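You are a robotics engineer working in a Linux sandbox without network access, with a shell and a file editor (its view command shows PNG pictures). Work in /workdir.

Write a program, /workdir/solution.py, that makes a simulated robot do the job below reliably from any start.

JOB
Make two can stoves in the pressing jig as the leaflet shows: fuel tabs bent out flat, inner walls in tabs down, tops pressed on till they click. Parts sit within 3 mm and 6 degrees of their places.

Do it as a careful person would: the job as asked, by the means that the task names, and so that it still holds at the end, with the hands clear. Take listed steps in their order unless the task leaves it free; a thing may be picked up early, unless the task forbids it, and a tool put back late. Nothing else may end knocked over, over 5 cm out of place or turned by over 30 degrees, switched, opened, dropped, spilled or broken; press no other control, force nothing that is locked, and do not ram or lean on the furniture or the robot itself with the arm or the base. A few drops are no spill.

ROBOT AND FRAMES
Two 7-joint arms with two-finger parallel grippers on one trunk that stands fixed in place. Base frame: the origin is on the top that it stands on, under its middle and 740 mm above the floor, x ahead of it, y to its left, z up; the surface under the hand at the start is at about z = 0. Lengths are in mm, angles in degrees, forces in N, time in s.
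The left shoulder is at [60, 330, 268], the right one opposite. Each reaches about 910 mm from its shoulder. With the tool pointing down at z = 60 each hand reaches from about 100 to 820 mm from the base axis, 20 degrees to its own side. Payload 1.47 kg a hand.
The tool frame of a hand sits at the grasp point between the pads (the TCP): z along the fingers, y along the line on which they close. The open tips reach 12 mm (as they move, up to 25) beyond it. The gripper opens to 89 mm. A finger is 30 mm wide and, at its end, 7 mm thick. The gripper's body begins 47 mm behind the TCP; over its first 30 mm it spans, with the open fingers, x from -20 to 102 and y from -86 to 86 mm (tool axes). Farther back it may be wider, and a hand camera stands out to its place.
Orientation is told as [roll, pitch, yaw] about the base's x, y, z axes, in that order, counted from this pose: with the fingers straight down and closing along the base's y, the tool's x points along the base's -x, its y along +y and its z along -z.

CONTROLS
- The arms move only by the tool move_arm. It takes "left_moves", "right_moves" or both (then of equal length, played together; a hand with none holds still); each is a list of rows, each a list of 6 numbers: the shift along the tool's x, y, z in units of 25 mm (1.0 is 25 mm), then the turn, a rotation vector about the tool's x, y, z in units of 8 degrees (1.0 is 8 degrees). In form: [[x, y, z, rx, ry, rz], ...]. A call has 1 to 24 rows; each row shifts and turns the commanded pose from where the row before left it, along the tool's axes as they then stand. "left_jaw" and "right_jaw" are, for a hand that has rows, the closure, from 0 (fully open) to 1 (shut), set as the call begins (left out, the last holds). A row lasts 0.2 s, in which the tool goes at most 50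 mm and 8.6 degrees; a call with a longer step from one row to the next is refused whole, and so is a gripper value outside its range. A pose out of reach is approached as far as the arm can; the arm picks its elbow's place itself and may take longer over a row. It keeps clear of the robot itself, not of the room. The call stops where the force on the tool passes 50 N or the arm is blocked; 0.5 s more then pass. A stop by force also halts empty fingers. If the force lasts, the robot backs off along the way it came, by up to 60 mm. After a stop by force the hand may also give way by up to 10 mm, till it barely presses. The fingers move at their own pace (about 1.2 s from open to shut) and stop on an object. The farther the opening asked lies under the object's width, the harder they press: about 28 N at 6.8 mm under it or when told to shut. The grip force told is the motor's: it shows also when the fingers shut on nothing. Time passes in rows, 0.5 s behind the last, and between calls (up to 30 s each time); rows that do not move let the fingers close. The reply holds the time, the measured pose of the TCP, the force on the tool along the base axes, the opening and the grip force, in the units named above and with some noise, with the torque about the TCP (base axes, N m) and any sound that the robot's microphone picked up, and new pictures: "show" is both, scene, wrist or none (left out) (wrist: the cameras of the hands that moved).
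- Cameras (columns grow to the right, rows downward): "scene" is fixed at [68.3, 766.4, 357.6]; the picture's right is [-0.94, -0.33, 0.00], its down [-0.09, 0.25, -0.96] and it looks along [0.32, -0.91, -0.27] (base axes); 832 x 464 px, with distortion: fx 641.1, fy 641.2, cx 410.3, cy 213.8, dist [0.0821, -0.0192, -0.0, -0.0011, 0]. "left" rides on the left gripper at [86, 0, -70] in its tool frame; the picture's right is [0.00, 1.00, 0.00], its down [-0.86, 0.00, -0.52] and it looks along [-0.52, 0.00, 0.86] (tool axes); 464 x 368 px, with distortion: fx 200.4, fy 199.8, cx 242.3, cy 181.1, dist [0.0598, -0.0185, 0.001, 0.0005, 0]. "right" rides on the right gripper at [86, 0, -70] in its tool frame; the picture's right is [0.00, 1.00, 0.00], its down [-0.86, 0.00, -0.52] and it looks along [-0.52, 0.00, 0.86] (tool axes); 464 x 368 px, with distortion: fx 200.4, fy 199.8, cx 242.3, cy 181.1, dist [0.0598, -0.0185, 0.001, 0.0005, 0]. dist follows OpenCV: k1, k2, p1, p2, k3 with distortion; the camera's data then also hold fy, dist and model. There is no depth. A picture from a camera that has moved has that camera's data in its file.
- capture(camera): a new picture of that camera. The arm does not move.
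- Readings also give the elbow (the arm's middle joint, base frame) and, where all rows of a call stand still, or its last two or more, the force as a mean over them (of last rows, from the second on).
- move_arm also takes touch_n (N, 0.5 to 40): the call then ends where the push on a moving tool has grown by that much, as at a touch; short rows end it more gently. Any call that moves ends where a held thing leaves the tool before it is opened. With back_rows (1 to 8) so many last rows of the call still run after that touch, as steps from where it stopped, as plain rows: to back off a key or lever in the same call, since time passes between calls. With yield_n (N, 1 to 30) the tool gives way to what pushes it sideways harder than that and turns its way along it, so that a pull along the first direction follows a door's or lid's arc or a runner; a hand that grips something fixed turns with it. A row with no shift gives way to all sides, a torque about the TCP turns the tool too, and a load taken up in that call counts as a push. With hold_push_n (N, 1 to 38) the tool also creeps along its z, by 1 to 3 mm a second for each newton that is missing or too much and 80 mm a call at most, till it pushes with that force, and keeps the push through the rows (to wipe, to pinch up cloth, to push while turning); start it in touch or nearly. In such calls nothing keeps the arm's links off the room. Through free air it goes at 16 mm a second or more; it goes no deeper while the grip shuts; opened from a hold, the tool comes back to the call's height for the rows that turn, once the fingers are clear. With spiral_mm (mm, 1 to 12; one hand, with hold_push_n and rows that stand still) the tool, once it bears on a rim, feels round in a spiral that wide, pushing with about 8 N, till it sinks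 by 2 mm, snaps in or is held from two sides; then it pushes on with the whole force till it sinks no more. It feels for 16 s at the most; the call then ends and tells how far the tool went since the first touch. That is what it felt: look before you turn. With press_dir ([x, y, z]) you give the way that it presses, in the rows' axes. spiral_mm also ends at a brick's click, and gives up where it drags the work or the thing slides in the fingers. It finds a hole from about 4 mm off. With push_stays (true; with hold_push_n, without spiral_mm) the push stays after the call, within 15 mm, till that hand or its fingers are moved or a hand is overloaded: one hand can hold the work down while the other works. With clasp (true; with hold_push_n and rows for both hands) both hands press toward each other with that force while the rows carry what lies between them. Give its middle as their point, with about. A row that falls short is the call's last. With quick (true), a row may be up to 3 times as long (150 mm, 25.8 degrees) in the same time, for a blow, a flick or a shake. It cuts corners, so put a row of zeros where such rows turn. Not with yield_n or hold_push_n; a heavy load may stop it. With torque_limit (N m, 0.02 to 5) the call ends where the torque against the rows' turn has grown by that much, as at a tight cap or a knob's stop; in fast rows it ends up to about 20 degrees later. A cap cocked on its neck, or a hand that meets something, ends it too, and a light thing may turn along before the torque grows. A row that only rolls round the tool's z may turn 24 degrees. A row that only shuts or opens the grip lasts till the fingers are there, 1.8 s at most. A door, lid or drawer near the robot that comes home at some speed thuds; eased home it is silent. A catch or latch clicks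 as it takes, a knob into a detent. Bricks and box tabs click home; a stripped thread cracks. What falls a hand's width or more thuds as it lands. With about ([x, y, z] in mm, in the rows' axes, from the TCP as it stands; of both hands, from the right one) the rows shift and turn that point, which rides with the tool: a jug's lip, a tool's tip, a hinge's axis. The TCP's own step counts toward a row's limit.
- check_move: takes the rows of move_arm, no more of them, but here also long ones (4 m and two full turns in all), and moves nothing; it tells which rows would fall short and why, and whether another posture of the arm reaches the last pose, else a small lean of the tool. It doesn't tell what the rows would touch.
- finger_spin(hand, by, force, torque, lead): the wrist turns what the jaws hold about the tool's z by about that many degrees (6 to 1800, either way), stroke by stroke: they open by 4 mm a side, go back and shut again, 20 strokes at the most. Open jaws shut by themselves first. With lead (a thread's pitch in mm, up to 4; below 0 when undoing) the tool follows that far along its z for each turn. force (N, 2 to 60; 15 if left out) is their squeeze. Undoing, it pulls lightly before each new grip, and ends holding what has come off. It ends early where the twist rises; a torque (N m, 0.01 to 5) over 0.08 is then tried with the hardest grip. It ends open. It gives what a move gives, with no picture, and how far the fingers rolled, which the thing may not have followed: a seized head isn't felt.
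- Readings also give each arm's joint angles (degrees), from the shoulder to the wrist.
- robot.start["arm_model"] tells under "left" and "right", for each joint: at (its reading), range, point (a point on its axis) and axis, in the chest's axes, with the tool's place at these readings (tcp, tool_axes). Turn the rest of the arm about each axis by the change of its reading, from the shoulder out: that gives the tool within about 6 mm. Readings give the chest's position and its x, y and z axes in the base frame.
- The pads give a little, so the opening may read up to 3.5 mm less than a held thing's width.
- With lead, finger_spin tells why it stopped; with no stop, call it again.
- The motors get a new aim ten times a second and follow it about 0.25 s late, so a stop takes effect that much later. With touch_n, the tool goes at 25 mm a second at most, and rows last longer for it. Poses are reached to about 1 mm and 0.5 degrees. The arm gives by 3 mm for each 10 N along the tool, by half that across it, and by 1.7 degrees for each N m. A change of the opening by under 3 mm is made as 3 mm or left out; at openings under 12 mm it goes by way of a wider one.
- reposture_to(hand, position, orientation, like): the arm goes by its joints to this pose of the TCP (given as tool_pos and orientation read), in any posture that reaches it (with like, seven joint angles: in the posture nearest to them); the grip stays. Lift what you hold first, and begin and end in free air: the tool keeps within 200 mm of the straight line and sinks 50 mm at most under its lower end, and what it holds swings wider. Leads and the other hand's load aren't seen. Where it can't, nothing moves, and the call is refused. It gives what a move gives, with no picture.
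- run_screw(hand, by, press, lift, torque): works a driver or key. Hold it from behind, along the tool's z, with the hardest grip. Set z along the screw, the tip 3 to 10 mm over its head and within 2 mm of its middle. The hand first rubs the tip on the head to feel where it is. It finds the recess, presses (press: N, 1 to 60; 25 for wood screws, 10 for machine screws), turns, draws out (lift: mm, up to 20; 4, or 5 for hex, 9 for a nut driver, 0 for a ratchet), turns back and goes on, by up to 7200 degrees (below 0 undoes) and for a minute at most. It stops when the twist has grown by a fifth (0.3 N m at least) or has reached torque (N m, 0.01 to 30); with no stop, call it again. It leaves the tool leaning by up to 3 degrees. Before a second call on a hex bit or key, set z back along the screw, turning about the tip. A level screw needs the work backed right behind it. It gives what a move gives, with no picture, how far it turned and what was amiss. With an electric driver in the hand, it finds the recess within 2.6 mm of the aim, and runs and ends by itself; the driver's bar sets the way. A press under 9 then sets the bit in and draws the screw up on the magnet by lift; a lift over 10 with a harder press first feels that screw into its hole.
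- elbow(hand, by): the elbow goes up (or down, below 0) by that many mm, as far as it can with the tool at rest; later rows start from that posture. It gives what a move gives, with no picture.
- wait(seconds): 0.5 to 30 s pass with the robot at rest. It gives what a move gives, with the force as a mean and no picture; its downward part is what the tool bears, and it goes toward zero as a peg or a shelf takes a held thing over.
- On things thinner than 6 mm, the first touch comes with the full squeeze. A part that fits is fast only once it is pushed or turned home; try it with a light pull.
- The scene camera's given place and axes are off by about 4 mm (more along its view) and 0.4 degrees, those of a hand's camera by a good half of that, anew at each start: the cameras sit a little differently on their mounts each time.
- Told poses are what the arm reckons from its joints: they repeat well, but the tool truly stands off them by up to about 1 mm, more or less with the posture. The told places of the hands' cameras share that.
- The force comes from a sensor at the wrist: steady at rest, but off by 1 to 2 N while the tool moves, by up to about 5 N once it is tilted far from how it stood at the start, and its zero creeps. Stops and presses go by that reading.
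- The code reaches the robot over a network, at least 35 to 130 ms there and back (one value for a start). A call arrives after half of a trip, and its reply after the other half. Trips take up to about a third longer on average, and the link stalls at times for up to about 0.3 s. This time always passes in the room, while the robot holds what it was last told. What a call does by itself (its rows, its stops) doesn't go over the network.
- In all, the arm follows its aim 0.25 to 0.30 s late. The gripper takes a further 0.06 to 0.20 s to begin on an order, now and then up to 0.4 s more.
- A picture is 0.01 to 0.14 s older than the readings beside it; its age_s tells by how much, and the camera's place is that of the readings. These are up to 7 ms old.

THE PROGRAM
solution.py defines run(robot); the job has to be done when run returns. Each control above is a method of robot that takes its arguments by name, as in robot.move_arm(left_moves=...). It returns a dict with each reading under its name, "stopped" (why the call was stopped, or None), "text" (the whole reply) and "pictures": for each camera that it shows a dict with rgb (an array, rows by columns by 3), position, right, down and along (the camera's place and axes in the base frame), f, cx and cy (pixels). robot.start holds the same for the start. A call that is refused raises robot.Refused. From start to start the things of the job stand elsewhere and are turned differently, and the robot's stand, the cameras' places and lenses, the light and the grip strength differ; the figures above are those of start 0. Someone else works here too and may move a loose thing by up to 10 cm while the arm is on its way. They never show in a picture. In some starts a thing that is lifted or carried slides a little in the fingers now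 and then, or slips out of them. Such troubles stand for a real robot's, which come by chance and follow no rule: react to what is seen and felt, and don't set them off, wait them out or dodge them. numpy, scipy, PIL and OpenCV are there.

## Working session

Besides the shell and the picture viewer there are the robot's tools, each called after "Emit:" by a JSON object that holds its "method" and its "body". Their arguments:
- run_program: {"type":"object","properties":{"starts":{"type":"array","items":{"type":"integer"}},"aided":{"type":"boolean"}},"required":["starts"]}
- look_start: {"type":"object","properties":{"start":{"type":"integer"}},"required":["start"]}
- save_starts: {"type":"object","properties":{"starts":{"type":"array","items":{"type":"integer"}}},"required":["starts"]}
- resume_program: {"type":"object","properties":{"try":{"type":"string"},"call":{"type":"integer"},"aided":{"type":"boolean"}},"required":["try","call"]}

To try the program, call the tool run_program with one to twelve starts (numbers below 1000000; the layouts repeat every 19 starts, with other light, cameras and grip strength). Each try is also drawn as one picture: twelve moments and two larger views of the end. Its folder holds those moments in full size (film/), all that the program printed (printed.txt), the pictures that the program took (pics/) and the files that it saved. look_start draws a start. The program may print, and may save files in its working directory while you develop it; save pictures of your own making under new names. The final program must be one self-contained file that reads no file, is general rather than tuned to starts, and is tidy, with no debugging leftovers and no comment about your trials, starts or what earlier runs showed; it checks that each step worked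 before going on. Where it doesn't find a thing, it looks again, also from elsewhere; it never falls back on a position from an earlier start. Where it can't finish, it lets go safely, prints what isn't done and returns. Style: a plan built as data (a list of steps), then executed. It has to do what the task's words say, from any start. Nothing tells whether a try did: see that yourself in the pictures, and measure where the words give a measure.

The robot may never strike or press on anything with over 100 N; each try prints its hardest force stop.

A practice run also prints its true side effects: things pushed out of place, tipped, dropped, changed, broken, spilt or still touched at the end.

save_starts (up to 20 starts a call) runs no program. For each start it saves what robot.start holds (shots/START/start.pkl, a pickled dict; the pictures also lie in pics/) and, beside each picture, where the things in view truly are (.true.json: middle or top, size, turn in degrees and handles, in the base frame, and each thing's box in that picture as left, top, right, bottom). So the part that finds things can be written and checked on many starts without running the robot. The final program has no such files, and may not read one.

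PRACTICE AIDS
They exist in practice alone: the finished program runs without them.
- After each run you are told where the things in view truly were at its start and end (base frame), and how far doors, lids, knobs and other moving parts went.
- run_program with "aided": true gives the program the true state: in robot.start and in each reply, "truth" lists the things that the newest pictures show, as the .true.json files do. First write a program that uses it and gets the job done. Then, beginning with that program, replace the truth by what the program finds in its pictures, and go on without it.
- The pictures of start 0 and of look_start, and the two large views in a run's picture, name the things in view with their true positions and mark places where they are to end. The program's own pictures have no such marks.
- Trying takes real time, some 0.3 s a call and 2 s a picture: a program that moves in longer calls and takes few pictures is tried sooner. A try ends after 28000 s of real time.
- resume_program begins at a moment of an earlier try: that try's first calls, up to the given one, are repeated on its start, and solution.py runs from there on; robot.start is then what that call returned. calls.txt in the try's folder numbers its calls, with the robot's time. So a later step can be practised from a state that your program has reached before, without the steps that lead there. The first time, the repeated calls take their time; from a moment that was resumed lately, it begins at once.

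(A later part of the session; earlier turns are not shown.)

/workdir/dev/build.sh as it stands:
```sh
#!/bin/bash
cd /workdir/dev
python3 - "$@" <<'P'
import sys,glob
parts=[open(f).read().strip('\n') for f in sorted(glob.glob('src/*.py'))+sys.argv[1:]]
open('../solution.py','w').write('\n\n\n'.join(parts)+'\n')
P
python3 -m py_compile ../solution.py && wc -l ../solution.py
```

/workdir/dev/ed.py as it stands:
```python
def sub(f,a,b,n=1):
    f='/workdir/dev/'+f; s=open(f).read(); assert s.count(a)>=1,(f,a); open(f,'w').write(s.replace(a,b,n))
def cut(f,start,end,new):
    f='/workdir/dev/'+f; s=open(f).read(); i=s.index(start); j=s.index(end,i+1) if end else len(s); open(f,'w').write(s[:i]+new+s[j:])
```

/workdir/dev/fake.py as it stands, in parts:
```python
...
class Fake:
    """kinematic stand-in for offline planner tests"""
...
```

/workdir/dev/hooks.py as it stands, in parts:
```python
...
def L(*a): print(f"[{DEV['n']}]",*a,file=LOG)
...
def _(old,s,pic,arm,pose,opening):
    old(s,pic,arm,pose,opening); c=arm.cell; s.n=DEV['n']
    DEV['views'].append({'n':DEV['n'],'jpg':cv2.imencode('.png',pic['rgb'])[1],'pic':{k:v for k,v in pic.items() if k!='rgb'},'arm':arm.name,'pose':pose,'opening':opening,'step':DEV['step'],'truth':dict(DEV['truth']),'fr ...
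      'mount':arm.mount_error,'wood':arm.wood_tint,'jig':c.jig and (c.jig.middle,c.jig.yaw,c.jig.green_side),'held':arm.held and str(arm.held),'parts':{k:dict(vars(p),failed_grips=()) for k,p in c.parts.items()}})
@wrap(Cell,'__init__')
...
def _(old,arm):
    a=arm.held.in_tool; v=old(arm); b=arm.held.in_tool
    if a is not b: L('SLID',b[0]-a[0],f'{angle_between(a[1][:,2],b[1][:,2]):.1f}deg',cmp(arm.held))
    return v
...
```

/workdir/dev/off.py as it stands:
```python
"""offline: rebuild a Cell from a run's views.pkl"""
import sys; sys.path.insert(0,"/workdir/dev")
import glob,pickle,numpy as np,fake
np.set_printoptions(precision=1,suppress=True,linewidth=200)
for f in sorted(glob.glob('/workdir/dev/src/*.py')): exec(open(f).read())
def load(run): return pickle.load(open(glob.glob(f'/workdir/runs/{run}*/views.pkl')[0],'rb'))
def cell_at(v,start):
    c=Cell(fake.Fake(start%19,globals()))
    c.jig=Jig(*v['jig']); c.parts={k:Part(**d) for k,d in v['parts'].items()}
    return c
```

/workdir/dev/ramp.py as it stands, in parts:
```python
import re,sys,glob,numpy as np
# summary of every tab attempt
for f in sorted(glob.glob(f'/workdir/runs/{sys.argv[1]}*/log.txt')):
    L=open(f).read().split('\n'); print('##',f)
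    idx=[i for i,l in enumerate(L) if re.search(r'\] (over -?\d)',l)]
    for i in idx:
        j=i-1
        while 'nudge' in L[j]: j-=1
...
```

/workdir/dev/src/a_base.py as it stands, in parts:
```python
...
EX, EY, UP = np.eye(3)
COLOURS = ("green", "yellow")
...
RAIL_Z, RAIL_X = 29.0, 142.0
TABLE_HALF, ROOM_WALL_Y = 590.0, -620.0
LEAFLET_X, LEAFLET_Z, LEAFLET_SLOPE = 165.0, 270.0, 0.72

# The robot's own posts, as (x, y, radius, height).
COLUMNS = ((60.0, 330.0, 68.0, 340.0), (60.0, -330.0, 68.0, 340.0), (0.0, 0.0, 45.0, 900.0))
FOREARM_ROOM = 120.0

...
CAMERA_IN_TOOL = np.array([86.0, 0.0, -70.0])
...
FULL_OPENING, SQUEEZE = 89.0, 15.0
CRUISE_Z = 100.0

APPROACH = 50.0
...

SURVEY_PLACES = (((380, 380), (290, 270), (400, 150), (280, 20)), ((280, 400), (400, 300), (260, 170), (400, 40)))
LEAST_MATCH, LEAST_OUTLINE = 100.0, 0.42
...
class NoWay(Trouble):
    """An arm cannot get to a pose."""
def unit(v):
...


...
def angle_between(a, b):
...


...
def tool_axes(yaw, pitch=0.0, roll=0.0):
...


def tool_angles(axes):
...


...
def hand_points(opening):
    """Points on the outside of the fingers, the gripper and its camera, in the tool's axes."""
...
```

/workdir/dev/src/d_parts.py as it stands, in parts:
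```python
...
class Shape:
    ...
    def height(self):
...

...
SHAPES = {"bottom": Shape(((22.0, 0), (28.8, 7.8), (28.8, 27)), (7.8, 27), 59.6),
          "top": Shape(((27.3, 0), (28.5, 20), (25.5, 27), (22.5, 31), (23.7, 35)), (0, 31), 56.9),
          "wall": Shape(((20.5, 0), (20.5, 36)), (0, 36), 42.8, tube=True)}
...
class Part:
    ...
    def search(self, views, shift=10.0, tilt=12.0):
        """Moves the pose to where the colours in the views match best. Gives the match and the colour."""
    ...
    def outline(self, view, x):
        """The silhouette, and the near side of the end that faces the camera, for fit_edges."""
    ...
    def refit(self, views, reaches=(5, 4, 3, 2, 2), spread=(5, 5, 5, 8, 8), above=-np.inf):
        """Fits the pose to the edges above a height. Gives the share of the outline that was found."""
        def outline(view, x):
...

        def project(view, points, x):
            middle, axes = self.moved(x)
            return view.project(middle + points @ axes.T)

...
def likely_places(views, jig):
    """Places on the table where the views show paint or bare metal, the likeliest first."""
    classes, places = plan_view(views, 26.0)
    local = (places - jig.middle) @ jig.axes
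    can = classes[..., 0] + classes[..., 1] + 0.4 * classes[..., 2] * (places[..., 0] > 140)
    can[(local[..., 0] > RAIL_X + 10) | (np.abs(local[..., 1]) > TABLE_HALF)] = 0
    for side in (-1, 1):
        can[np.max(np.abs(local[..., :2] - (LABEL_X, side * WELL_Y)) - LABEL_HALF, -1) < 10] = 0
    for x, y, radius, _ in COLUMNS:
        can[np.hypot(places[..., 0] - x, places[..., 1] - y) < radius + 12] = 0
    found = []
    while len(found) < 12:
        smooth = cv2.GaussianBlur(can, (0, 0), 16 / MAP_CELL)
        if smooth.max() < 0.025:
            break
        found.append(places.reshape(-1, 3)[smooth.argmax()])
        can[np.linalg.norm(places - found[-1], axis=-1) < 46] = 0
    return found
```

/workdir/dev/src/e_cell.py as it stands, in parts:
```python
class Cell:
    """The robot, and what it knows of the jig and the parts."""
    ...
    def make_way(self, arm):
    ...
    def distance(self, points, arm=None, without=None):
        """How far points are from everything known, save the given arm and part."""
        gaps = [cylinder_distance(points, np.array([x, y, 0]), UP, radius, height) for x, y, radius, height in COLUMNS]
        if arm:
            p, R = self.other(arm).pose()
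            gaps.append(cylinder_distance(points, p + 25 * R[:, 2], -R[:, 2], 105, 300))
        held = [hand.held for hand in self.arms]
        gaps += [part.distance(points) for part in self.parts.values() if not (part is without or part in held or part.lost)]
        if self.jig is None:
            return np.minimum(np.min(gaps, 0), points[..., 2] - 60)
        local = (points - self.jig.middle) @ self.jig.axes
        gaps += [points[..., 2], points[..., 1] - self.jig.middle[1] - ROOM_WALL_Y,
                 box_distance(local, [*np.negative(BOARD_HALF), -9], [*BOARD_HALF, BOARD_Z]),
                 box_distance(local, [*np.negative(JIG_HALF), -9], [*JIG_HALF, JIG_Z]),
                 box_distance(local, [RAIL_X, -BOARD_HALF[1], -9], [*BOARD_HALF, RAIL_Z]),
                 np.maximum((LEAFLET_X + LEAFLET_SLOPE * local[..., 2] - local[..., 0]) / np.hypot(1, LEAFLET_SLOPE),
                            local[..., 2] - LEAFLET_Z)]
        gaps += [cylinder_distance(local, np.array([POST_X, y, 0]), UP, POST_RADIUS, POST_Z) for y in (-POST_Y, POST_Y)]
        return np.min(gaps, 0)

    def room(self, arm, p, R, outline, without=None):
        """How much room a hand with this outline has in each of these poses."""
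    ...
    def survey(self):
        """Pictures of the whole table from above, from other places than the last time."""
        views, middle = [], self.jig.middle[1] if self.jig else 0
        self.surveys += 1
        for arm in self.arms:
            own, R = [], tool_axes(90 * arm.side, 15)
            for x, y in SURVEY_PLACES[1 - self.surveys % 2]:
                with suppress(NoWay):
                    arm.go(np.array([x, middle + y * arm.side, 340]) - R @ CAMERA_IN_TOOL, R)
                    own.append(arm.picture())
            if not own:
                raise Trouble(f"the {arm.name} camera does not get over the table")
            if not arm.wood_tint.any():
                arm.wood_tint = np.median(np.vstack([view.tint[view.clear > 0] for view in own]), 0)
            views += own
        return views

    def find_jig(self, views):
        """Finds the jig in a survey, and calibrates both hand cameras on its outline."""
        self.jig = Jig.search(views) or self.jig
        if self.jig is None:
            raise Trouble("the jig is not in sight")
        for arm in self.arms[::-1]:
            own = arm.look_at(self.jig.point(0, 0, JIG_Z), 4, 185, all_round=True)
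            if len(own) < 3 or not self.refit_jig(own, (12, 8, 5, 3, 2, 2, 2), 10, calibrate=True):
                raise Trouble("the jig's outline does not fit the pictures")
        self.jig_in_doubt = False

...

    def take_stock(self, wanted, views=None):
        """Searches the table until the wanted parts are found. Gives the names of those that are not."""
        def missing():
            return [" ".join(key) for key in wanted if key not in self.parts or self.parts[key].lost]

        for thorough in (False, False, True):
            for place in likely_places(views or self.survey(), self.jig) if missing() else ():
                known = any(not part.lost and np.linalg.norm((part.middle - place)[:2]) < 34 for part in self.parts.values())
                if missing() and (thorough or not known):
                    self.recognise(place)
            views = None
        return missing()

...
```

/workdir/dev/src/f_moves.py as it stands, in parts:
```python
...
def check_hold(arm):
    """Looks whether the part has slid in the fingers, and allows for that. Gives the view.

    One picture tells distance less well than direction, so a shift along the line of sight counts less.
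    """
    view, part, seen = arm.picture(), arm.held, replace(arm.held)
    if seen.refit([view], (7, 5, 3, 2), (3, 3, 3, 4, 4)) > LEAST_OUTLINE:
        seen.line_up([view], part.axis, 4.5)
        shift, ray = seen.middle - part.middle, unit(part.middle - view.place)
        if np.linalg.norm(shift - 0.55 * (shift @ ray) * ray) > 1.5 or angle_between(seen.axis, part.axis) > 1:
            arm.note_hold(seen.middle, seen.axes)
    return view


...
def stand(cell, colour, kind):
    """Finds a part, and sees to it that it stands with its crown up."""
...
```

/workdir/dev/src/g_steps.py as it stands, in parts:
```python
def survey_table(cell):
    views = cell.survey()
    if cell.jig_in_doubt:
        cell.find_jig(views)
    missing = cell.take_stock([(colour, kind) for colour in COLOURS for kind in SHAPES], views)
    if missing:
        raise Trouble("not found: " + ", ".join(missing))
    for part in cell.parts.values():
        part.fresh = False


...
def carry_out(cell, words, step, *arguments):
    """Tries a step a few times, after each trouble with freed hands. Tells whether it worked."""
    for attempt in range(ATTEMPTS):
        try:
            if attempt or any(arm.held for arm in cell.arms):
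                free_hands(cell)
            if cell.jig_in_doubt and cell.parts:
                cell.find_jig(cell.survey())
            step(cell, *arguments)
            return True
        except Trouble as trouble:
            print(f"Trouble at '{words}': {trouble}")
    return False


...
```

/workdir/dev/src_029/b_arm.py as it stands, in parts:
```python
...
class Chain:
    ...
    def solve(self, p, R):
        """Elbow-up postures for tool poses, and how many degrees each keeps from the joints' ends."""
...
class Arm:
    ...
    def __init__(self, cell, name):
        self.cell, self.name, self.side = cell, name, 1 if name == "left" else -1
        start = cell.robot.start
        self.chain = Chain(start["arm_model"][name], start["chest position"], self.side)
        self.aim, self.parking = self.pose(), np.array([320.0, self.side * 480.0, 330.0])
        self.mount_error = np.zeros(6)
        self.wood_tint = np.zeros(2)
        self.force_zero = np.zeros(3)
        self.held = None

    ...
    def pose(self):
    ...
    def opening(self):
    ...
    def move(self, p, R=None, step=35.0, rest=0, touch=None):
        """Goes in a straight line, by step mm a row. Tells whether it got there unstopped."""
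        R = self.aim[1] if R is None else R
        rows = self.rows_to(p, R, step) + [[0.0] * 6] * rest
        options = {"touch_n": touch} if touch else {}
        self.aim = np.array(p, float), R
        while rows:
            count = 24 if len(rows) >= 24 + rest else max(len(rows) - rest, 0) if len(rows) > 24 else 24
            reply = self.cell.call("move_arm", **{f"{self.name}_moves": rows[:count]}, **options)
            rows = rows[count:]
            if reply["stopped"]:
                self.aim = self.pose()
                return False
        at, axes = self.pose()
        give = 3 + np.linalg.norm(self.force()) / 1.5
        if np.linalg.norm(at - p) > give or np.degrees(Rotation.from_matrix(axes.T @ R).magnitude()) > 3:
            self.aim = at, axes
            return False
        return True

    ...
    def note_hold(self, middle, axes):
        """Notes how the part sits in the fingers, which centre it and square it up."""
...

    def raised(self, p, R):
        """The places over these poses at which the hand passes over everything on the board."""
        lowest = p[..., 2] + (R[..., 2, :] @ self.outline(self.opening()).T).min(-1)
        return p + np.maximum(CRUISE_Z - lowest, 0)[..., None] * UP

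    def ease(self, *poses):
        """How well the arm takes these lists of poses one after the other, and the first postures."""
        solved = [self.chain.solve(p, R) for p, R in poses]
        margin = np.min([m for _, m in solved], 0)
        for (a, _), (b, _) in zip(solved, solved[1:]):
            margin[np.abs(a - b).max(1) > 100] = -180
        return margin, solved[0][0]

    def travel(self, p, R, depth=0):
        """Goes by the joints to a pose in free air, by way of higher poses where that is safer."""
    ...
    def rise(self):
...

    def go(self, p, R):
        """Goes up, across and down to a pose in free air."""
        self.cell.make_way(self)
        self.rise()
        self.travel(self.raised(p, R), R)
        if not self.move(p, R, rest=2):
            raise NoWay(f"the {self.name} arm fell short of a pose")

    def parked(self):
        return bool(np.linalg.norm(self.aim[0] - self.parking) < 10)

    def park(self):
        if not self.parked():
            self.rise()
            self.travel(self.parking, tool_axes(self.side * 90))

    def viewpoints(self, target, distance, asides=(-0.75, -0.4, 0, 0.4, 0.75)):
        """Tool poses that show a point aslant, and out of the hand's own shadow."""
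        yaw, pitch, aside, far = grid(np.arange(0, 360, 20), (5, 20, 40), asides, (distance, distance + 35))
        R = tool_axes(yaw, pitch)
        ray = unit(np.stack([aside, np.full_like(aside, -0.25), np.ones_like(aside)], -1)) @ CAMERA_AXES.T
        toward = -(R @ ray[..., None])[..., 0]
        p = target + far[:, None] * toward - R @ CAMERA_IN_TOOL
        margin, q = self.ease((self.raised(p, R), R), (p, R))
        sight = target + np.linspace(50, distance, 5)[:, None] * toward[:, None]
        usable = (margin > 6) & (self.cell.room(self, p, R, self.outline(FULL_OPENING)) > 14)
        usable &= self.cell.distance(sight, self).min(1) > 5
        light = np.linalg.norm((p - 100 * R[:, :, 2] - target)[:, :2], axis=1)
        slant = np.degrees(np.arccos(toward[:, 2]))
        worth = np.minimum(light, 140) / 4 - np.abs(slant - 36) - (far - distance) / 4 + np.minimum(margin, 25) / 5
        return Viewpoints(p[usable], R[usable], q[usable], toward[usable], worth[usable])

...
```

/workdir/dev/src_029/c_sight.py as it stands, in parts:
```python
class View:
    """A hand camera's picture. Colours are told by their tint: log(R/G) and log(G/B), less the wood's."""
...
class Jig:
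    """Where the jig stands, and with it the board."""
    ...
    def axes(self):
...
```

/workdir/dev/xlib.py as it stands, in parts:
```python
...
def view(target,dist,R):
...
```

View /tmp/m.png

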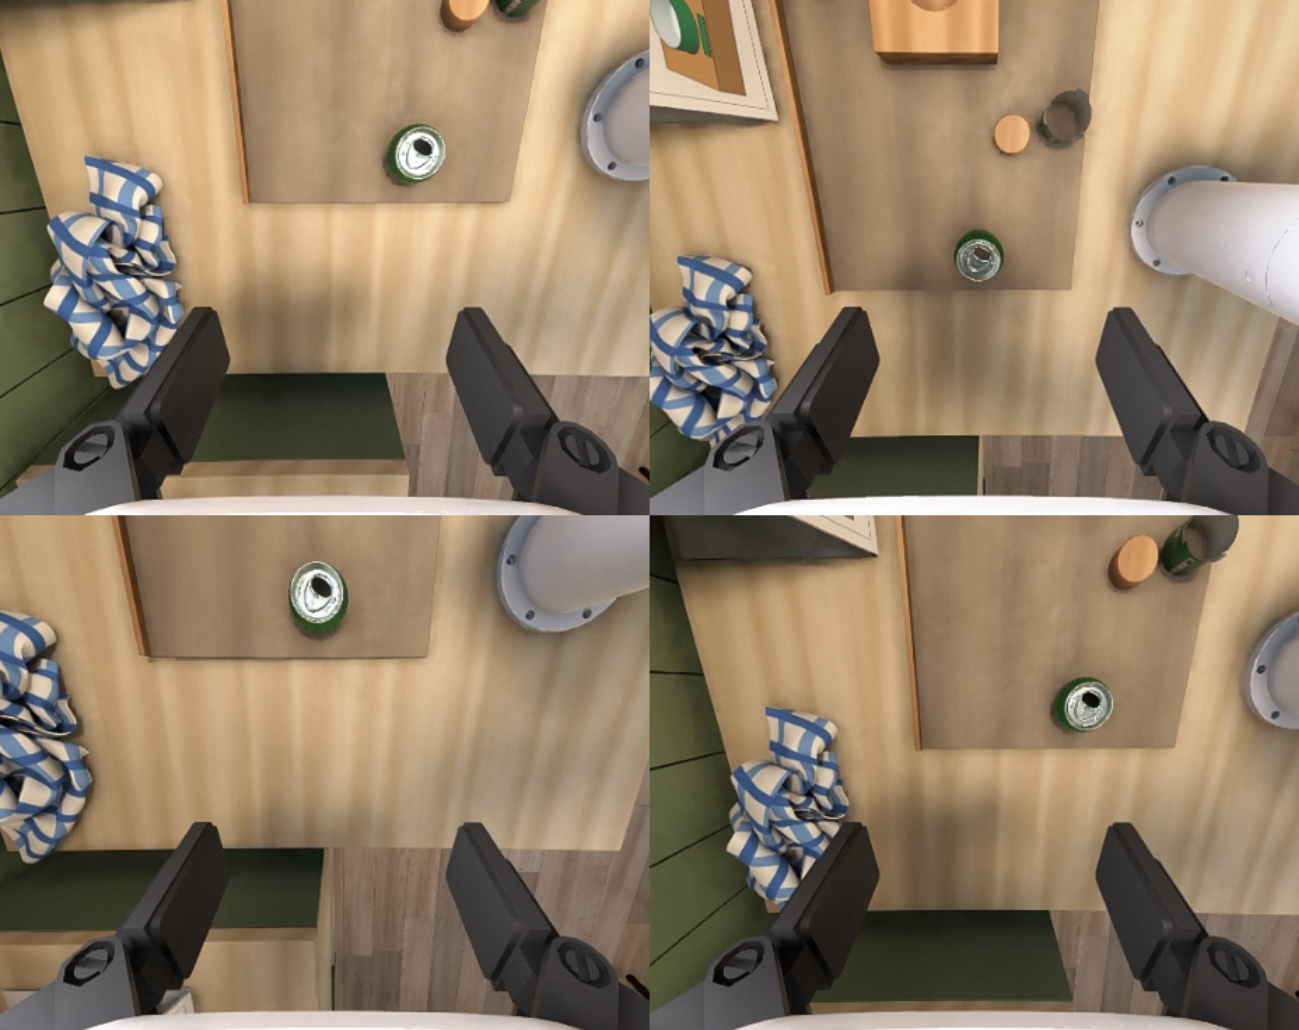

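```bash
cd /workdir/shots; python3 - <<'E'
from PIL import Image,ImageDraw
import json,numpy as np,cv2,glob
ims=[]
for s in (14,10,9,18):
    j=json.load(open(f'{s}/pics/000_scene.json')); im=np.array(Image.open(f'{s}/pics/000_scene.png').convert('RGB'))
    J=[t for t in json.load(open(f'{s}/pics/000_scene.true.json'))['things'] if t['name']=='pressing jig'][0]['centre']; print(s,J)
    A=np.array([j['right'],j['down'],j['along']]); P=np.array(j['position'])
    def pr(p):
        l=(np.array(p,float)-P)@A.T; x,y=l[:2]/l[2]; r2=x*x+y*y; b=1+j['dist'][0]*r2+j['dist'][1]*r2*r2
        return (j['cx']+j['f']*x*b, j['cy']+j['f']*y*b)
    for y,z,c in ((610,0,(255,0,0)),(680,110,(0,255,255))):
        for x in range(0,400,50):
            u=pr((J[0]+x,J[1]+y,z)); cv2.circle(im,(int(u[0]),int(u[1])),2,c,-1)
    ims.append(im)
Image.fromarray(np.vstack([np.hstack(ims[:2]),np.hstack(ims[2:])])).save('/tmp/m.png')
E
python3 - <<'E'
import pickle
for s in range(19):
    st=pickle.load(open(f'/workdir/shots/{s}/start.pkl','rb'))
    import json,glob
    T=[]
    for f in glob.glob(f'/workdir/shots/{s}/pics/*.true.json'): T+=json.load(open(f))['things']
    j=[t for t in T if t['name']=='pressing jig'][0]
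    print(s,j['centre'][:2],st['left_tool_pos'],st['right_tool_pos'],st['left_elbow'],st['right_elbow'])
E
```

```text
14 [335.0, -55.0, 24.0]
10 [285.0, -105.0, 24.0]
9 [335.0, -55.0, 24.0]
18 [335.0, 45.0, 24.0]
0 [335.0, -55.0] [402.7, 228.7, 270.4] [378.4, -102.4, 299.4] [73.1, 500.2, 512.0] [41.2, -365.0, 563.2]
1 [335.0, -105.0] [381.1, 88.5, 321.3] [365.9, -283.4, 338.0] [47.9, 356.0, 564.0] [28.9, -524.0, 490.9]
2 [335.0, -155.0] [409.3, 216.9, 323.5] [432.7, -165.0, 255.0] [14.9, 382.0, 558.1] [90.9, -416.0, 551.2]
3 [335.0, -55.0] [426.5, 256.1, 282.0] [372.0, -123.1, 338.9] [58.0, 471.9, 529.8] [46.0, -397.8, 558.1]
4 [335.0, 45.0] [459.7, 373.1, 257.1] [388.2, -50.5, 320.2] [57.0, 240.8, 552.0] [61.0, -325.0, 565.9]
5 [285.0, -5.0] [370.3, 277.6, 334.5] [389.0, -41.2, 318.4] [32.9, 521.0, 494.9] [66.0, -321.2, 564.8]
6 [285.0, -155.0] [437.5, 151.3, 278.1] [437.9, -148.5, 257.9] [59.9, 345.8, 565.1] [94.0, -396.1, 555.9]
7 [335.0, -55.0] [341.6, 191.4, 340.8] [384.3, -72.3, 333.1] [30.0, 475.1, 525.9] [50.9, -339.2, 565.0]
8 [335.0, 45.0] [379.5, 345.6, 290.9] [462.6, -8.7, 353.0] [-13.2, 179.1, 514.1] [135.9, -278.9, 550.9]
9 [335.0, -55.0] [440.5, 141.3, 262.2] [358.6, -158.5, 359.2] [67.0, 339.0, 564.9] [36.0, -431.0, 547.0]
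10 [285.0, -105.0] [371.4, 123.3, 318.0] [347.6, -180.0, 337.1] [44.9, 399.2, 556.9] [20.1, -448.9, 538.0]
11 [335.0, -55.0] [382.5, 259.8, 308.6] [451.1, -103.0, 283.3] [63.0, 533.0, 486.3] [83.0, -316.9, 565.2]
12 [335.0, 45.0] [477.2, 370.3, 258.1] [492.4, -25.7, 255.9] [67.0, 266.0, 559.1] [154.0, -281.9, 546.1]
13 [335.0, -105.0] [426.5, 180.5, 281.4] [360.1, -155.1, 325.0] [42.0, 361.8, 563.0] [30.0, -426.0, 548.0]
14 [335.0, -55.0] [432.2, 165.5, 282.8] [413.8, -207.7, 264.6] [51.1, 353.9, 565.0] [74.9, -466.0, 531.9]
15 [335.0, -55.0] [394.3, 243.1, 327.2] [376.9, -104.6, 320.3] [33.1, 465.1, 532.0] [44.1, -373.1, 562.0]
16 [335.0, -155.0] [462.2, 28.1, 360.1] [361.0, -289.7, 312.4] [126.1, 285.9, 555.2] [22.1, -535.0, 480.8]
17 [335.0, -55.0] [414.7, 205.3, 269.7] [435.6, -158.6, 295.2] [26.0, 374.8, 559.8] [96.0, -419.0, 550.0]
18 [335.0, 45.0] [374.6, 271.8, 326.0] [388.6, -51.6, 343.3] [57.9, 538.7, 480.1] [60.8, -325.0, 565.9]
```

View /tmp/m.png

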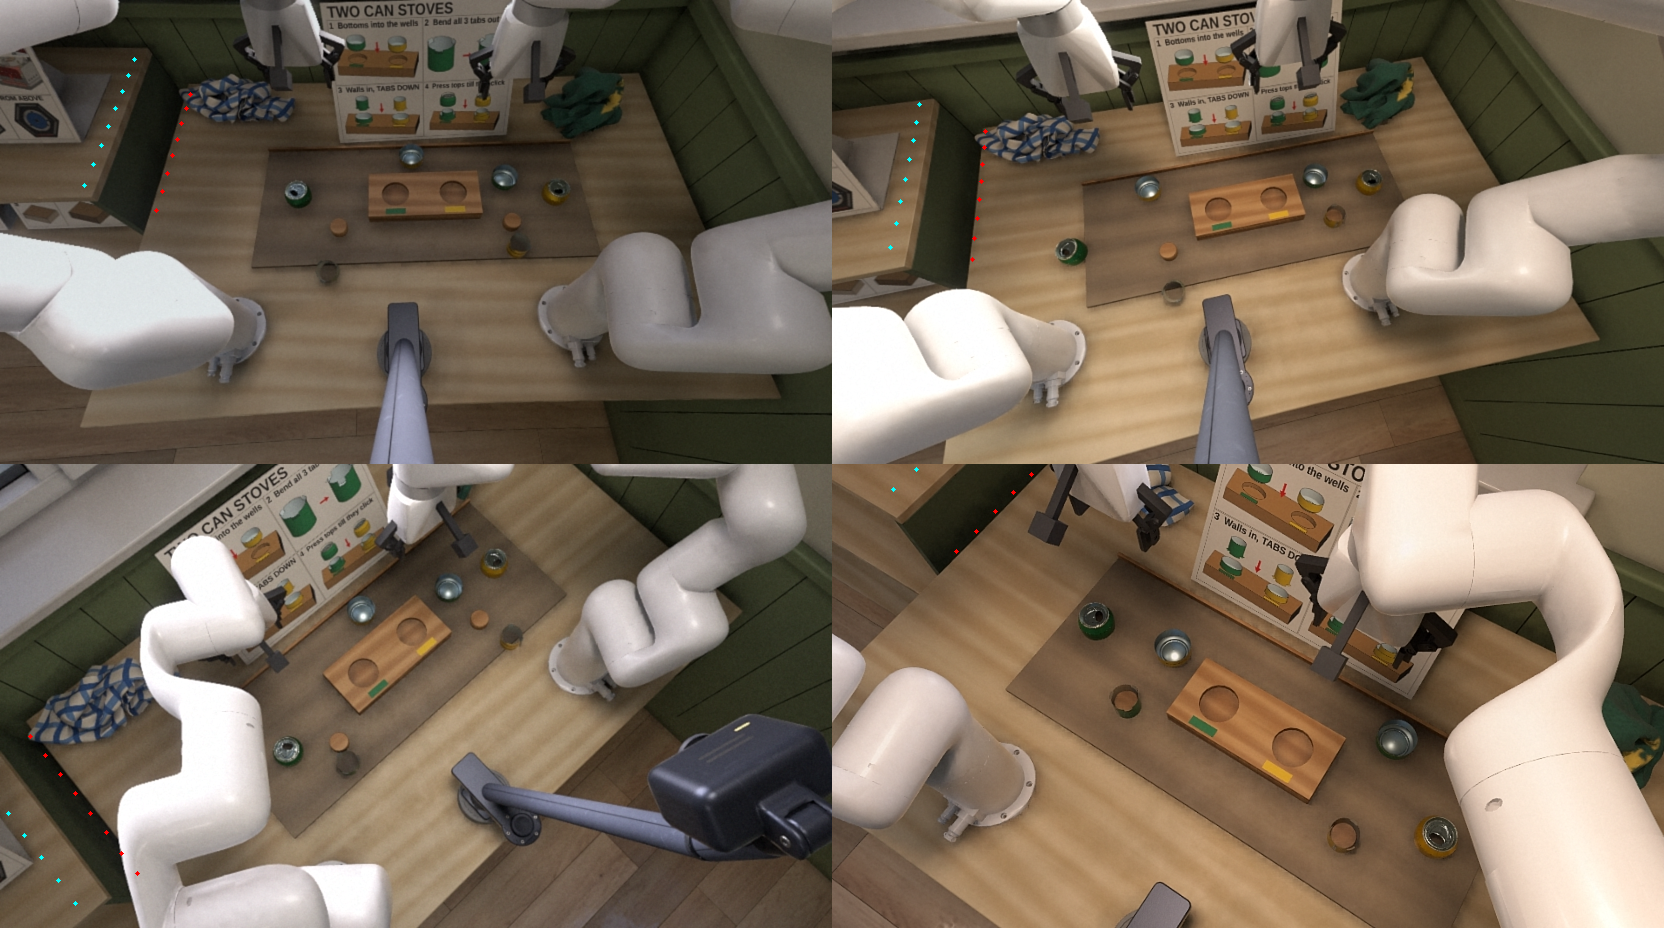

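```bash
cd /workdir/runs/030_start12; ls -l --time-style=full-iso pics | sort -k7 | sed -n '2p;20p;100p;200p;$p' | cut -c30-; ls -l --time-style=full-iso . | cut -c30-; ls -l --time-style=full-iso /workdir/solution.py; python3 ../../dev/ramp.py 030 | sed 's/  */ /g' | cut -c1-260; grep -B3 -A3 "SLID" log.txt | grep -v nudge | cut -c1-190 | head -24
```

```text
68 1970-01-01 00:00:00.000000000 +0000 000_left.json
73 1970-01-01 00:00:00.000000000 +0000 027_right.json
71 1970-01-01 00:00:00.000000000 +0000 1209_left.json
73 1970-01-01 00:00:00.000000000 +0000 223_right.json
97 1970-01-01 00:00:00.000000000 +0000 996_left.png

0367 1970-01-01 00:00:00.000000000 +0000 calls.txt
4096 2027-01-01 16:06:58.678991894 +0000 film
4225 1970-01-01 00:00:00.000000000 +0000 film.png
9404 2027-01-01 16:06:17.726990167 +0000 log.txt
6384 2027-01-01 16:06:12.786460118 +0000 pics
 231 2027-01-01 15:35:48.197183351 +0000 printed.txt
9979 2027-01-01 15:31:11.258493349 +0000 solution.py
6378 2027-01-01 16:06:17.726990167 +0000 views.pkl
-rw-r--r-- 1 agent agent 79979 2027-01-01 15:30:35.976978744 +0000 /workdir/solution.py
## /workdir/runs/030_start12/log.txt
[469] pos 416. 45.4 89.7 err 0. -0.6 -0.3 az 3 jigerr 0.6 0.3 | rim 0.4 n 18 over 1.3 | rim -1.1 ; over -1.2 rim -1.1 depth 6.1 ; rim -1.3 | [91.9, 25.0, 25.0]
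[560] pos 415.6 45.1 90. err 0.6 0.1 0. az -5 jigerr 0.9 0.3 | rim 1.2 n 7 over 1.4 | rim -0.6 ; over -0.9 rim -0.6 depth 5.9 ; rim -0.3 | [91.9, 25.0, 88.9]
[658] pos 413.3 45.3 89.4 err 0.3 -0.7 -0.6 az 3 jigerr 0.7 0.2 | rim 1.5 n 19 over 0.6 | rim -0.3 ; over -1.6 rim -0.3 depth 6.1 ; rim -0.6 | [91.9, 92.4, 88.9]
[806] pos 411.4 45. 90.1 err 0.4 0. 0.1 az -1 jigerr 1.3 -0.8 | rim 1.3 n 8 over 2.2 | rim -0.2 ; over 0.1 rim -0.2 depth 6.4 ; rim -0.5 | [25.0, 25.0, 88.2]
[896] pos 408.5 44.1 90.2 err -0.5 1.1 -0.8 az -6 jigerr 1.5 -1. | rim 2.4 n 10 over 1.7 | rim -0.1 ; over -0.3 rim -0.1 depth 6.0 ; rim -0.1 | [25.0, 88.2, 88.2]
[992] pos 406.1 44.2 90.3 err -0.9 -1.8 -2.7 az 9 jigerr 0.7 -1. | rim 1.8 n 18 over 1.0 | rim -0.3 ; over -1.1 rim -0.3 depth 5.6 ; rim -0.3 | [88.3, 88.2, 88.2]
[345] hold left yellow bottom 59.5 rpy [ 0.  0. 15.] [ 0.  0. 21.] [  34.4   14.4   -1.4  133.2    1.    32.4 -132.9]
[350] pic with yellow bottom at [334.7 -19.1  91.4] tilt 0.2 | err [-0.3 -0.1  0.4] true tilt 0
[350]   refit 1 found 0.96 yellow bottom at [338.6 -18.3  90.6] tilt 1.1 | err [ 3.6  0.7 -0.4] true tilt 0
[350] SLID [-3.6  0.   0.4] 0.0deg yellow bottom at [338.3 -19.1  90.9] tilt 0.2 | err [ 3.3 -0.1 -0.1] true tilt 0
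[350] jig True 1 left shift [ 2.1 -0.4] err [2.3 0.4] yaw 0.13 
[351] held over [337.  -19.6  71.6] last seen [334.0, -20.0, 72.0]
[352] held over [337.4 -19.3  56.7] last seen [334.0, -19.0, 57.0]
--
[406] hold right green wall 42.4 rpy [-61.7 -27.  166.3] [-0.3 -0.  20. ] [ 22.8  -6.3   5.7 143.2  92.4  53.3 -11.2]
[412] pic with green wall at [ 397.2 -165.1   52. ] tilt 180.0 | err [ 0.2 -0.1  1. ] true tilt 180 az err 2 tabs [25.0, 25.0, 25.0]
[412]   refit 1 found 0.89 green wall at [ 396.4 -163.1   51.5] tilt 179.3 | err [-0.6  1.9  0.5] true tilt 180 az err 2 tabs [25.0, 25.0, 25.0]
[412] SLID [2.4 0.  0.3] 0.0deg green wall at [ 396.  -163.    51.7] tilt 180.0 | err [-1.   2.   0.7] true tilt 180 az err 2 tabs [25.0, 25.0, 25.0]
[413] held over [ 397.  -164.9   32.2] last seen [398.0, -167.0, 32.0]
--
[785] hold left yellow wall 42.4 rpy [ -0.   -0.  102.1] [-0.1 -0.  16.8] [ 13.4  -1.9  -0.7 155.5   0.2  26.6 -65.5]
[790] pic with yellow wall at [411.4  45.   90.1] tilt 151.9 | err [0.4 0.  0.1] true tilt 152 az err -1 tabs [25.0, 25.0, 25.0]
[790]   refit 1 found 0.84 yellow wall at [412.6  44.4  89.9] tilt 152.3 | err [ 1.6 -0.6 -0.1] true tilt 152 az err -1 tabs [25.0, 25.0, 25.0]
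[790] SLID [-0.7  0.  -0.3] 0.0deg yellow wall at [411.5  44.4  90.5] tilt 151.9 | err [ 0.5 -0.6  0.5] true tilt 152 az err -1 tabs [25.0, 25.0, 25.0]
[790] jig True 1 left shift [-2.4 -1. ] err [ 1.3 -0.8] yaw -0.30 
--
[876] hold left yellow wall 42.4 rpy [ -0.   -0.  149.5] [ 0.8  0.  17.6] [ 14.6  -2.   -1.7 155.6  -0.4  26.6 -17.2]
[881] pic with yellow wall at [408.5  44.1  90.2] tilt 152.1 | err [-0.5  1.1 -0.8] true tilt 152 az err -6 tabs [25.0, 25.0, 88.2]
[881]   refit 1 found 0.77 yellow wall at [410.3  42.7  91.1] tilt 152.2 | err [ 1.3 -0.3  0.1] true tilt 152 az err -6 tabs [25.0, 25.0, 88.2]
[881] SLID [-1.6  0.  -1.5] 0.0deg yellow wall at [409.1  42.5  91.5] tilt 152.1 | err [ 0.1 -0.5  0.5] true tilt 152 az err -6 tabs [25.0, 25.0, 88.2]
```

```bash
cd /workdir/dev
for r in 029_start0 029_start4 029_start5 029_start12 030_start12; do echo $r; grep "jig True 4" ../runs/$r/log.txt | cut -c1-120; awk '/=====/{if(n>2)print "   ",s,n-2; s=$3" "$5" "$6; n=0} /held over/{n++}' ../runs/$r/log.txt | grep -v bend | tr '\n' ';'; echo; done
cat > /tmp/c.py <<'E'
exec(open('/workdir/dev/off.py').read())
for run in ('028_start1','028_start4','030_start12'):
    V=load(run)
    for v in V[8:16]: print(run,v['n'],v['arm'],v['pose'][0],tool_angles(v['pose'][1]))
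E
python3 /tmp/c.py | tail -16
```

```text
029_start0
[42] jig True 4 right shift [-0.6  0.5] err [ 0.4 -0.5] yaw -0.05 [ 0.4  0.9 -2.2  0.   0.  -0. ]
[60] jig True 4 left shift [-0.4  0.7] err [0.1 0.3] yaw -0.09 [ 0.9 -0.  -1.8 -0.1  0.  -0. ]

029_start4
[41] jig True 4 right shift [-1.   1.6] err [0.  0.6] yaw -0.00 [ 1.2  0.2  1.6 -0.1 -0.1  0. ]
[59] jig True 4 left shift [ 0.2 -0.6] err [0.3 0. ] yaw 0.06 [ 0.7  2.7 -2.7  0.1 -0.   0. ]

029_start5
[41] jig True 4 right shift [ 1.2 -0.5] err [0.2 0.5] yaw 0.10 [ 0.5  2.9  0.1 -0.   0.   0. ]
[58] jig True 4 left shift [-0.3 -0.3] err [-0.1  0.2] yaw 0.14 [-0.4  0.8  1.2  0.  -0.  -0. ]

029_start12
[41] jig True 4 right shift [-0.8  1.7] err [0.2 0.7] yaw -0.17 [-0.4 -0.2 -0.3  0.1  0.1 -0. ]
[59] jig True 4 left shift [ 1.1 -1.1] err [ 1.2 -0.5] yaw 0.10 [ 2.3  0.3  3.7  0.1 -0.3  0.1]

030_start12
[41] jig True 4 right shift [-0.9  1.7] err [0.1 0.7] yaw -0.17 [-0.2  0.3 -0.3  0.2  0.1 -0. ]
[59] jig True 4 left shift [ 1.2 -1.3] err [ 1.3 -0.5] yaw 0.12 [ 2.4  0.2  3.7  0.1 -0.3  0.1]

028_start4 29 right [344.5  -4.8 112.4] [ -0.1  40.1 -80.1]
028_start4 33 right [327.3  92.9 112.4] [  0.3  40.1 100. ]
028_start4 37 right [289.4  27.4 112.6] [  -0.1   40.2 -159.9]
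028_start4 41 right [385.6  43.9 112.5] [-0.1 40.1 -0.2]
028_start4 46 left [359.6  88.6 113.2] [ 0.1 40.  60.2]
028_start4 51 left [310.6   3.7 112.6] [   0.    39.9 -120.1]
028_start4 55 left [288.9  62.9 113.2] [  0.2  40.2 160.3]
028_start4 59 left [381.7  29.5 112.6] [  0.1  39.9 -19.9]
030_start12 29 right [344.4  -5.  112.9] [  0.1  39.8 -79.8]
030_start12 33 right [327.3  92.7 113. ] [ -0.   40.1 100.1]
030_start12 37 right [289.9  27.1 112.5] [   0.1   40.1 -160.1]
030_start12 41 right [385.1  43.9 112.6] [ 0.2 40.   0.3]
030_start12 46 left [359.5  88.6 112.8] [-0.2 40.  59.8]
030_start12 51 left [310.7   2.8 112.8] [   0.    40.  -119.9]
030_start12 55 left [289.   62.8 112.9] [  0.1  39.9 160.1]
030_start12 59 left [381.6  29.3 112.7] [ -0.1  40.  -19.8]
```

```bash
cd /workdir/dev; cat >> off.py <<'E'
def view_of(v,c):
    a=c.arms[v['arm']=='right']; a.mount_error=v['mount']; a.wood_tint=v['wood']
    return View(dict(v['pic'],rgb=cv2.imdecode(v['jpg'],1)),a,v['pose'],v['opening'])
def overlay(v,view,parts,sc=4,box=None):
    im=cv2.resize(cv2.imdecode(v['jpg'],1),None,fx=sc,fy=sc,interpolation=cv2.INTER_CUBIC)
    for p,col in parts:
        pts=p.outline(view,np.zeros(5))[0]; uv=(view.project(p.middle+pts@p.axes.T)+.5)*sc
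        for u in uv: cv2.circle(im,(int(u[0]),int(u[1])),1,col,-1)
    u=((view.project(parts[0][0].middle)+.5)*sc).astype(int); h=box or 75*sc
    return cv2.getRectSubPix(im,(2*h,2*h),(float(u[0]),float(u[1])))
E
cat > /tmp/c.py <<'E'
exec(open('/workdir/dev/off.py').read())
V=load('030_start12'); ims=[]
for v in V:
    if v['n'] in(287,350,412):
        c=cell_at(v,12); view=view_of(v,c); p=c.parts[tuple(v['held'].split())]; s=replace(p); print(s.refit([view],(7,5,3,2),(3,3,3,4,4)),p.middle,s.middle)
        ims.append(overlay(v,view,[(p,(255,0,0)),(s,(0,255,255))]))
cv2.imwrite('/tmp/m.png',np.hstack(ims)[...,::-1])
E
python3 /tmp/c.py
```

```text
1.0 [336.1 109.1  91.2] [336.2 109.9  90.8]
0.9583333333333334 [334.7 -19.1  91.4] [338.6 -18.3  90.6]
0.8888888888888888 [ 397.2 -165.1   52. ] [ 396.4 -163.1   51.5]
```

View /tmp/m.png

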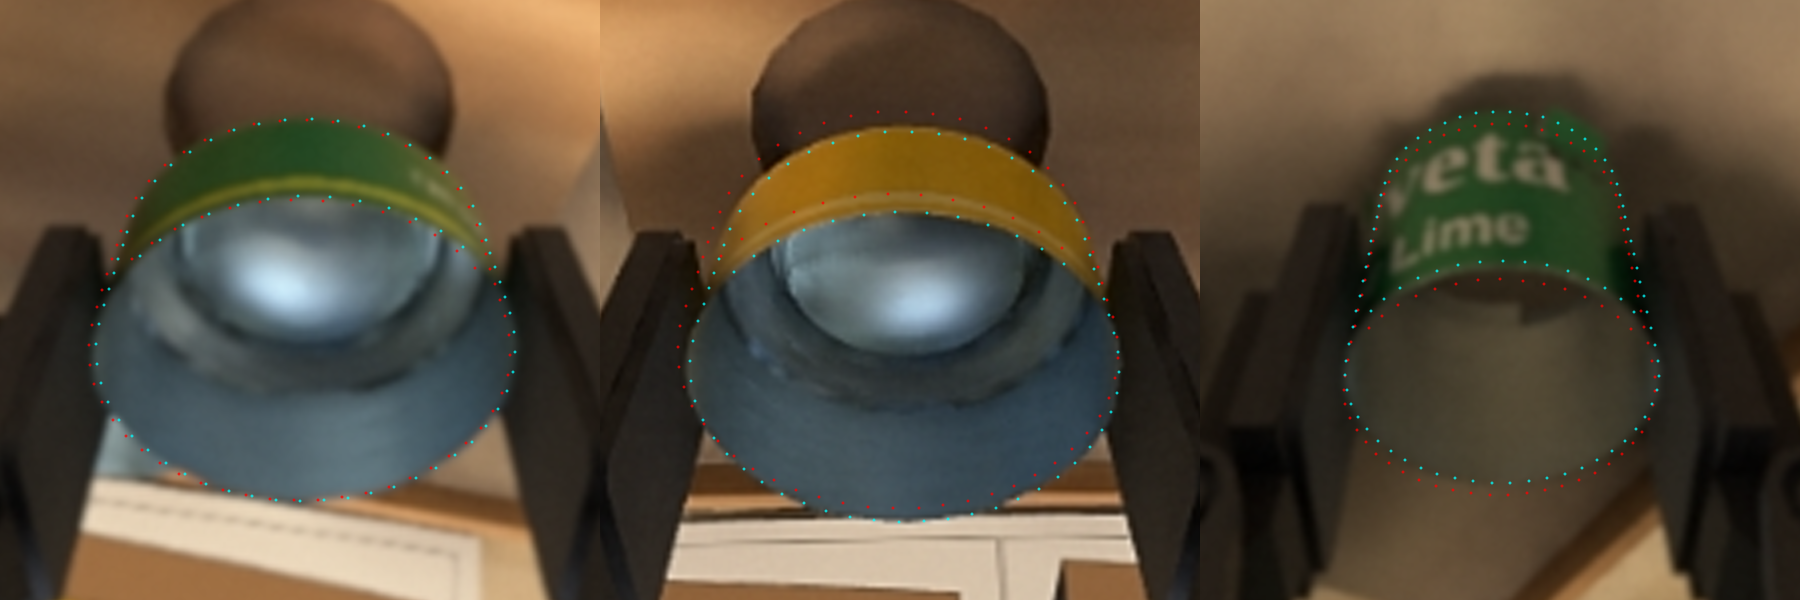

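```bash
cd /workdir/dev; cat > /tmp/e2.py <<'E'
import sys; sys.path.insert(0,'/workdir/dev')
from ed import *
A,B,D,E,F,G=('src/%s.py'%n for n in('a_base','b_arm','d_parts','e_cell','f_moves','g_steps'))
sub(A,'TABLE_HALF, ROOM_WALL_Y = 590.0, -620.0\n','')
sub(A,'''LEAFLET_X, LEAFLET_Z, LEAFLET_SLOPE = 165.0, 270.0, 0.72
''','''LEAFLET_X, LEAFLET_Z, LEAFLET_SLOPE = 165.0, 270.0, 0.72

# Furniture stands at both ends of the table: how far sideways the hands go, park and look for parts.
TABLE_HALF, PARKING_Y, SEARCH_Y = 600.0, 500.0, 520.0
''')
sub(A,'CRUISE_Z = 100.0\n','CRUISE_Z, CLUTTER_Z = 100.0, 60.0\n')
sub(A,'(((380, 380), (290, 270), (400, 150), (280, 20)), ((280, 400), (400, 300), (260, 170), (400, 40)))',
      '(((280, 380), (400, 270), (260, 150), (400, 20)), ((380, 380), (290, 270), (400, 150), (280, 20)))')
sub(D,'> TABLE_HALF)','> SEARCH_Y)')
sub(E,'points[..., 1] - self.jig.middle[1] - ROOM_WALL_Y','TABLE_HALF - np.abs(points[..., 1] - self.jig.middle[1])')
sub(E,'''        """Pictures of the whole table from above, from other places than the last time."""
        views, middle = [], self.jig.middle[1] if self.jig else 0
        self.surveys += 1
''','''        """Pictures from above, from other places than the last time. Till the jig is known, of the table's middle only."""
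        self.surveys += 1
        places, views = SURVEY_PLACES[self.surveys % 2], []
        places, middle = (places, self.jig.middle[1]) if self.jig else (places[1:], 0)
''')
sub(E,'for x, y in SURVEY_PLACES[1 - self.surveys % 2]:','for x, y in places:')
sub(E,'''            if not arm.wood_tint.any():
                arm.wood_tint''','''            arm.wood_tint''')
sub(E,'''    def find_jig(self, views):''','''    def find_jig(self):''')
sub(E,'self.jig = Jig.search(views) or self.jig','self.jig = Jig.search(self.survey()) or self.jig')
sub(E,'def take_stock(self, wanted, views=None):','def take_stock(self, wanted):')
sub(E,'likely_places(views or self.survey(), self.jig)','likely_places(self.survey(), self.jig)')
sub(E,'            views = None\n','')
sub(G,'''    views = cell.survey()
    if cell.jig_in_doubt:
        cell.find_jig(views)
    missing = cell.take_stock([(colour, kind) for colour in COLOURS for kind in SHAPES], views)''','''    if cell.jig_in_doubt:
        cell.find_jig()
    missing = cell.take_stock([(colour, kind) for colour in COLOURS for kind in SHAPES])''')
sub(G,'cell.find_jig(cell.survey())','cell.find_jig()')
sub(B,'self.aim, self.parking = self.pose(), np.array([320.0, self.side * 480.0, 330.0])','self.aim = self.pose()')
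cut(B,'    def raised(self','    def ease(','''    def raised(self, p, R, z=CRUISE_Z):
        """The places over these poses at which the hand keeps above a height."""
        lowest = p[..., 2] + (R[..., 2, :] @ self.outline(self.opening()).T).min(-1)
        return p + np.maximum(z - lowest, 0)[..., None] * UP

''')
cut(B,'    def go(self','    def viewpoints','''    def go(self, p, R):
        """Goes up, across and down to a pose in free air, feeling its way where loose things may stand."""
        self.cell.make_way(self)
        self.rise()
        self.travel(self.raised(p, R), R)
        safe = self.raised(p, R, CLUTTER_Z)
        if safe[2] > p[2] + 15:
            self.move(safe, R)
        if not self.move(p, R, rest=2, touch=8 if safe[2] > p[2] else None):
            raise NoWay(f"the {self.name} arm fell short of a pose")

    def parking(self):
        jig = self.cell.jig
        return np.array([320, jig.middle[1] + self.side * PARKING_Y if jig else self.side * 400, 330])

    def parked(self):
        return bool(np.linalg.norm(self.aim[0] - self.parking()) < 20)

    def park(self):
        if not self.parked():
            self.rise()
            self.travel(self.parking(), tool_axes(self.side * 90))

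''')
cut(F,'''        shift, ray = seen.middle''','    return view','''        ray = unit(part.middle - view.place)
        farther = (seen.middle - part.middle) @ ray
        arm.note_hold(seen.middle - 0.7 * farther * (abs(farther) < 3.5) * ray, seen.axes)
''')
sub(F,'so a shift along the line of sight counts less','so a small shift along the line of sight counts less')
sub('hooks.py',"if a is not b: L('SLID'","if np.linalg.norm(a[0]-b[0])>1.6 or angle_between(a[1][:,2],b[1][:,2])>1: L('SLID'")
E
python3 /tmp/e2.py && ./build.sh hooks.py; cat > /tmp/p.py <<'E'
exec(open('/workdir/dev/off.py').read())
c=Cell(fake.Fake(0,globals()))
for jy in(None,-155,45):
  for a in c.arms:
    c.jig=None if jy is None else Jig(np.array([335.,jy,0]),0.,1)
    print(jy,a.name,a.parking(),a.chain.solve(a.parking(),tool_axes(90*a.side)))
    R=tool_axes(90*a.side,15)
    print('   ',[(int(a.chain.solve(p:=np.array([x,(jy or 0)+y*a.side,340])-R@CAMERA_IN_TOOL,R)[1][0]),int(c.room(None,p[None],R[None],hand_points(89))[0])) for P in SURVEY_PLACES for x,y in P])
E
python3 /tmp/p.py
```

```text
1678 ../solution.py
None left [320 400 330] (array([[ -15.1,  -41.2,    0. ,  135.2,    0. ,   86.1, -105.1]]), array([45.8]))
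    [(35, 103), (43, 174), (22, 68), (48, 174), (47, 174), (28, 75), (42, 174), (31, 163)]
None right [ 320 -400  330] (array([[ -15. ,  -41.3,    0. ,  135.2,    0. ,   86.1, -105. ]]), array([45.8]))
    [(35, 103), (43, 174), (22, 68), (48, 174), (47, 174), (28, 75), (42, 174), (31, 163)]
-155 left [320. 345. 330.] (array([[ -3.4, -43.1,   0. , 136.2,   0. ,  86.9, -93.4]]), array([44.8]))
    [(25, 47), (42, 157), (31, 136), (66, 175), (38, 47), (27, 113), (50, 175), (50, 151)]
-155 right [ 320. -655.  330.] (array([[ -51.3,  -12.3,    0. ,  113.2,    0. ,   79.1, -141.3]]), array([33.7]))
    [(26, 47), (47, 157), (27, 50), (41, 175), (36, 47), (38, 141), (45, 175), (25, 75)]
45 left [320. 545. 330.] (array([[ -39.6,  -27.5,    0. ,  126.2,    0. ,   81.3, -129.6]]), array([45.4]))
    [(37, 47), (45, 157), (23, 50), (45, 175), (46, 47), (30, 81), (41, 175), (28, 141)]
45 right [ 320. -455.  330.] (array([[ -25.6,  -37.3,    0. ,  132.9,    0. ,   84.5, -115.6]]), array([48.1]))
    [(31, 47), (42, 157), (24, 98), (52, 175), (43, 47), (26, 75), (43, 175), (36, 151)]
```

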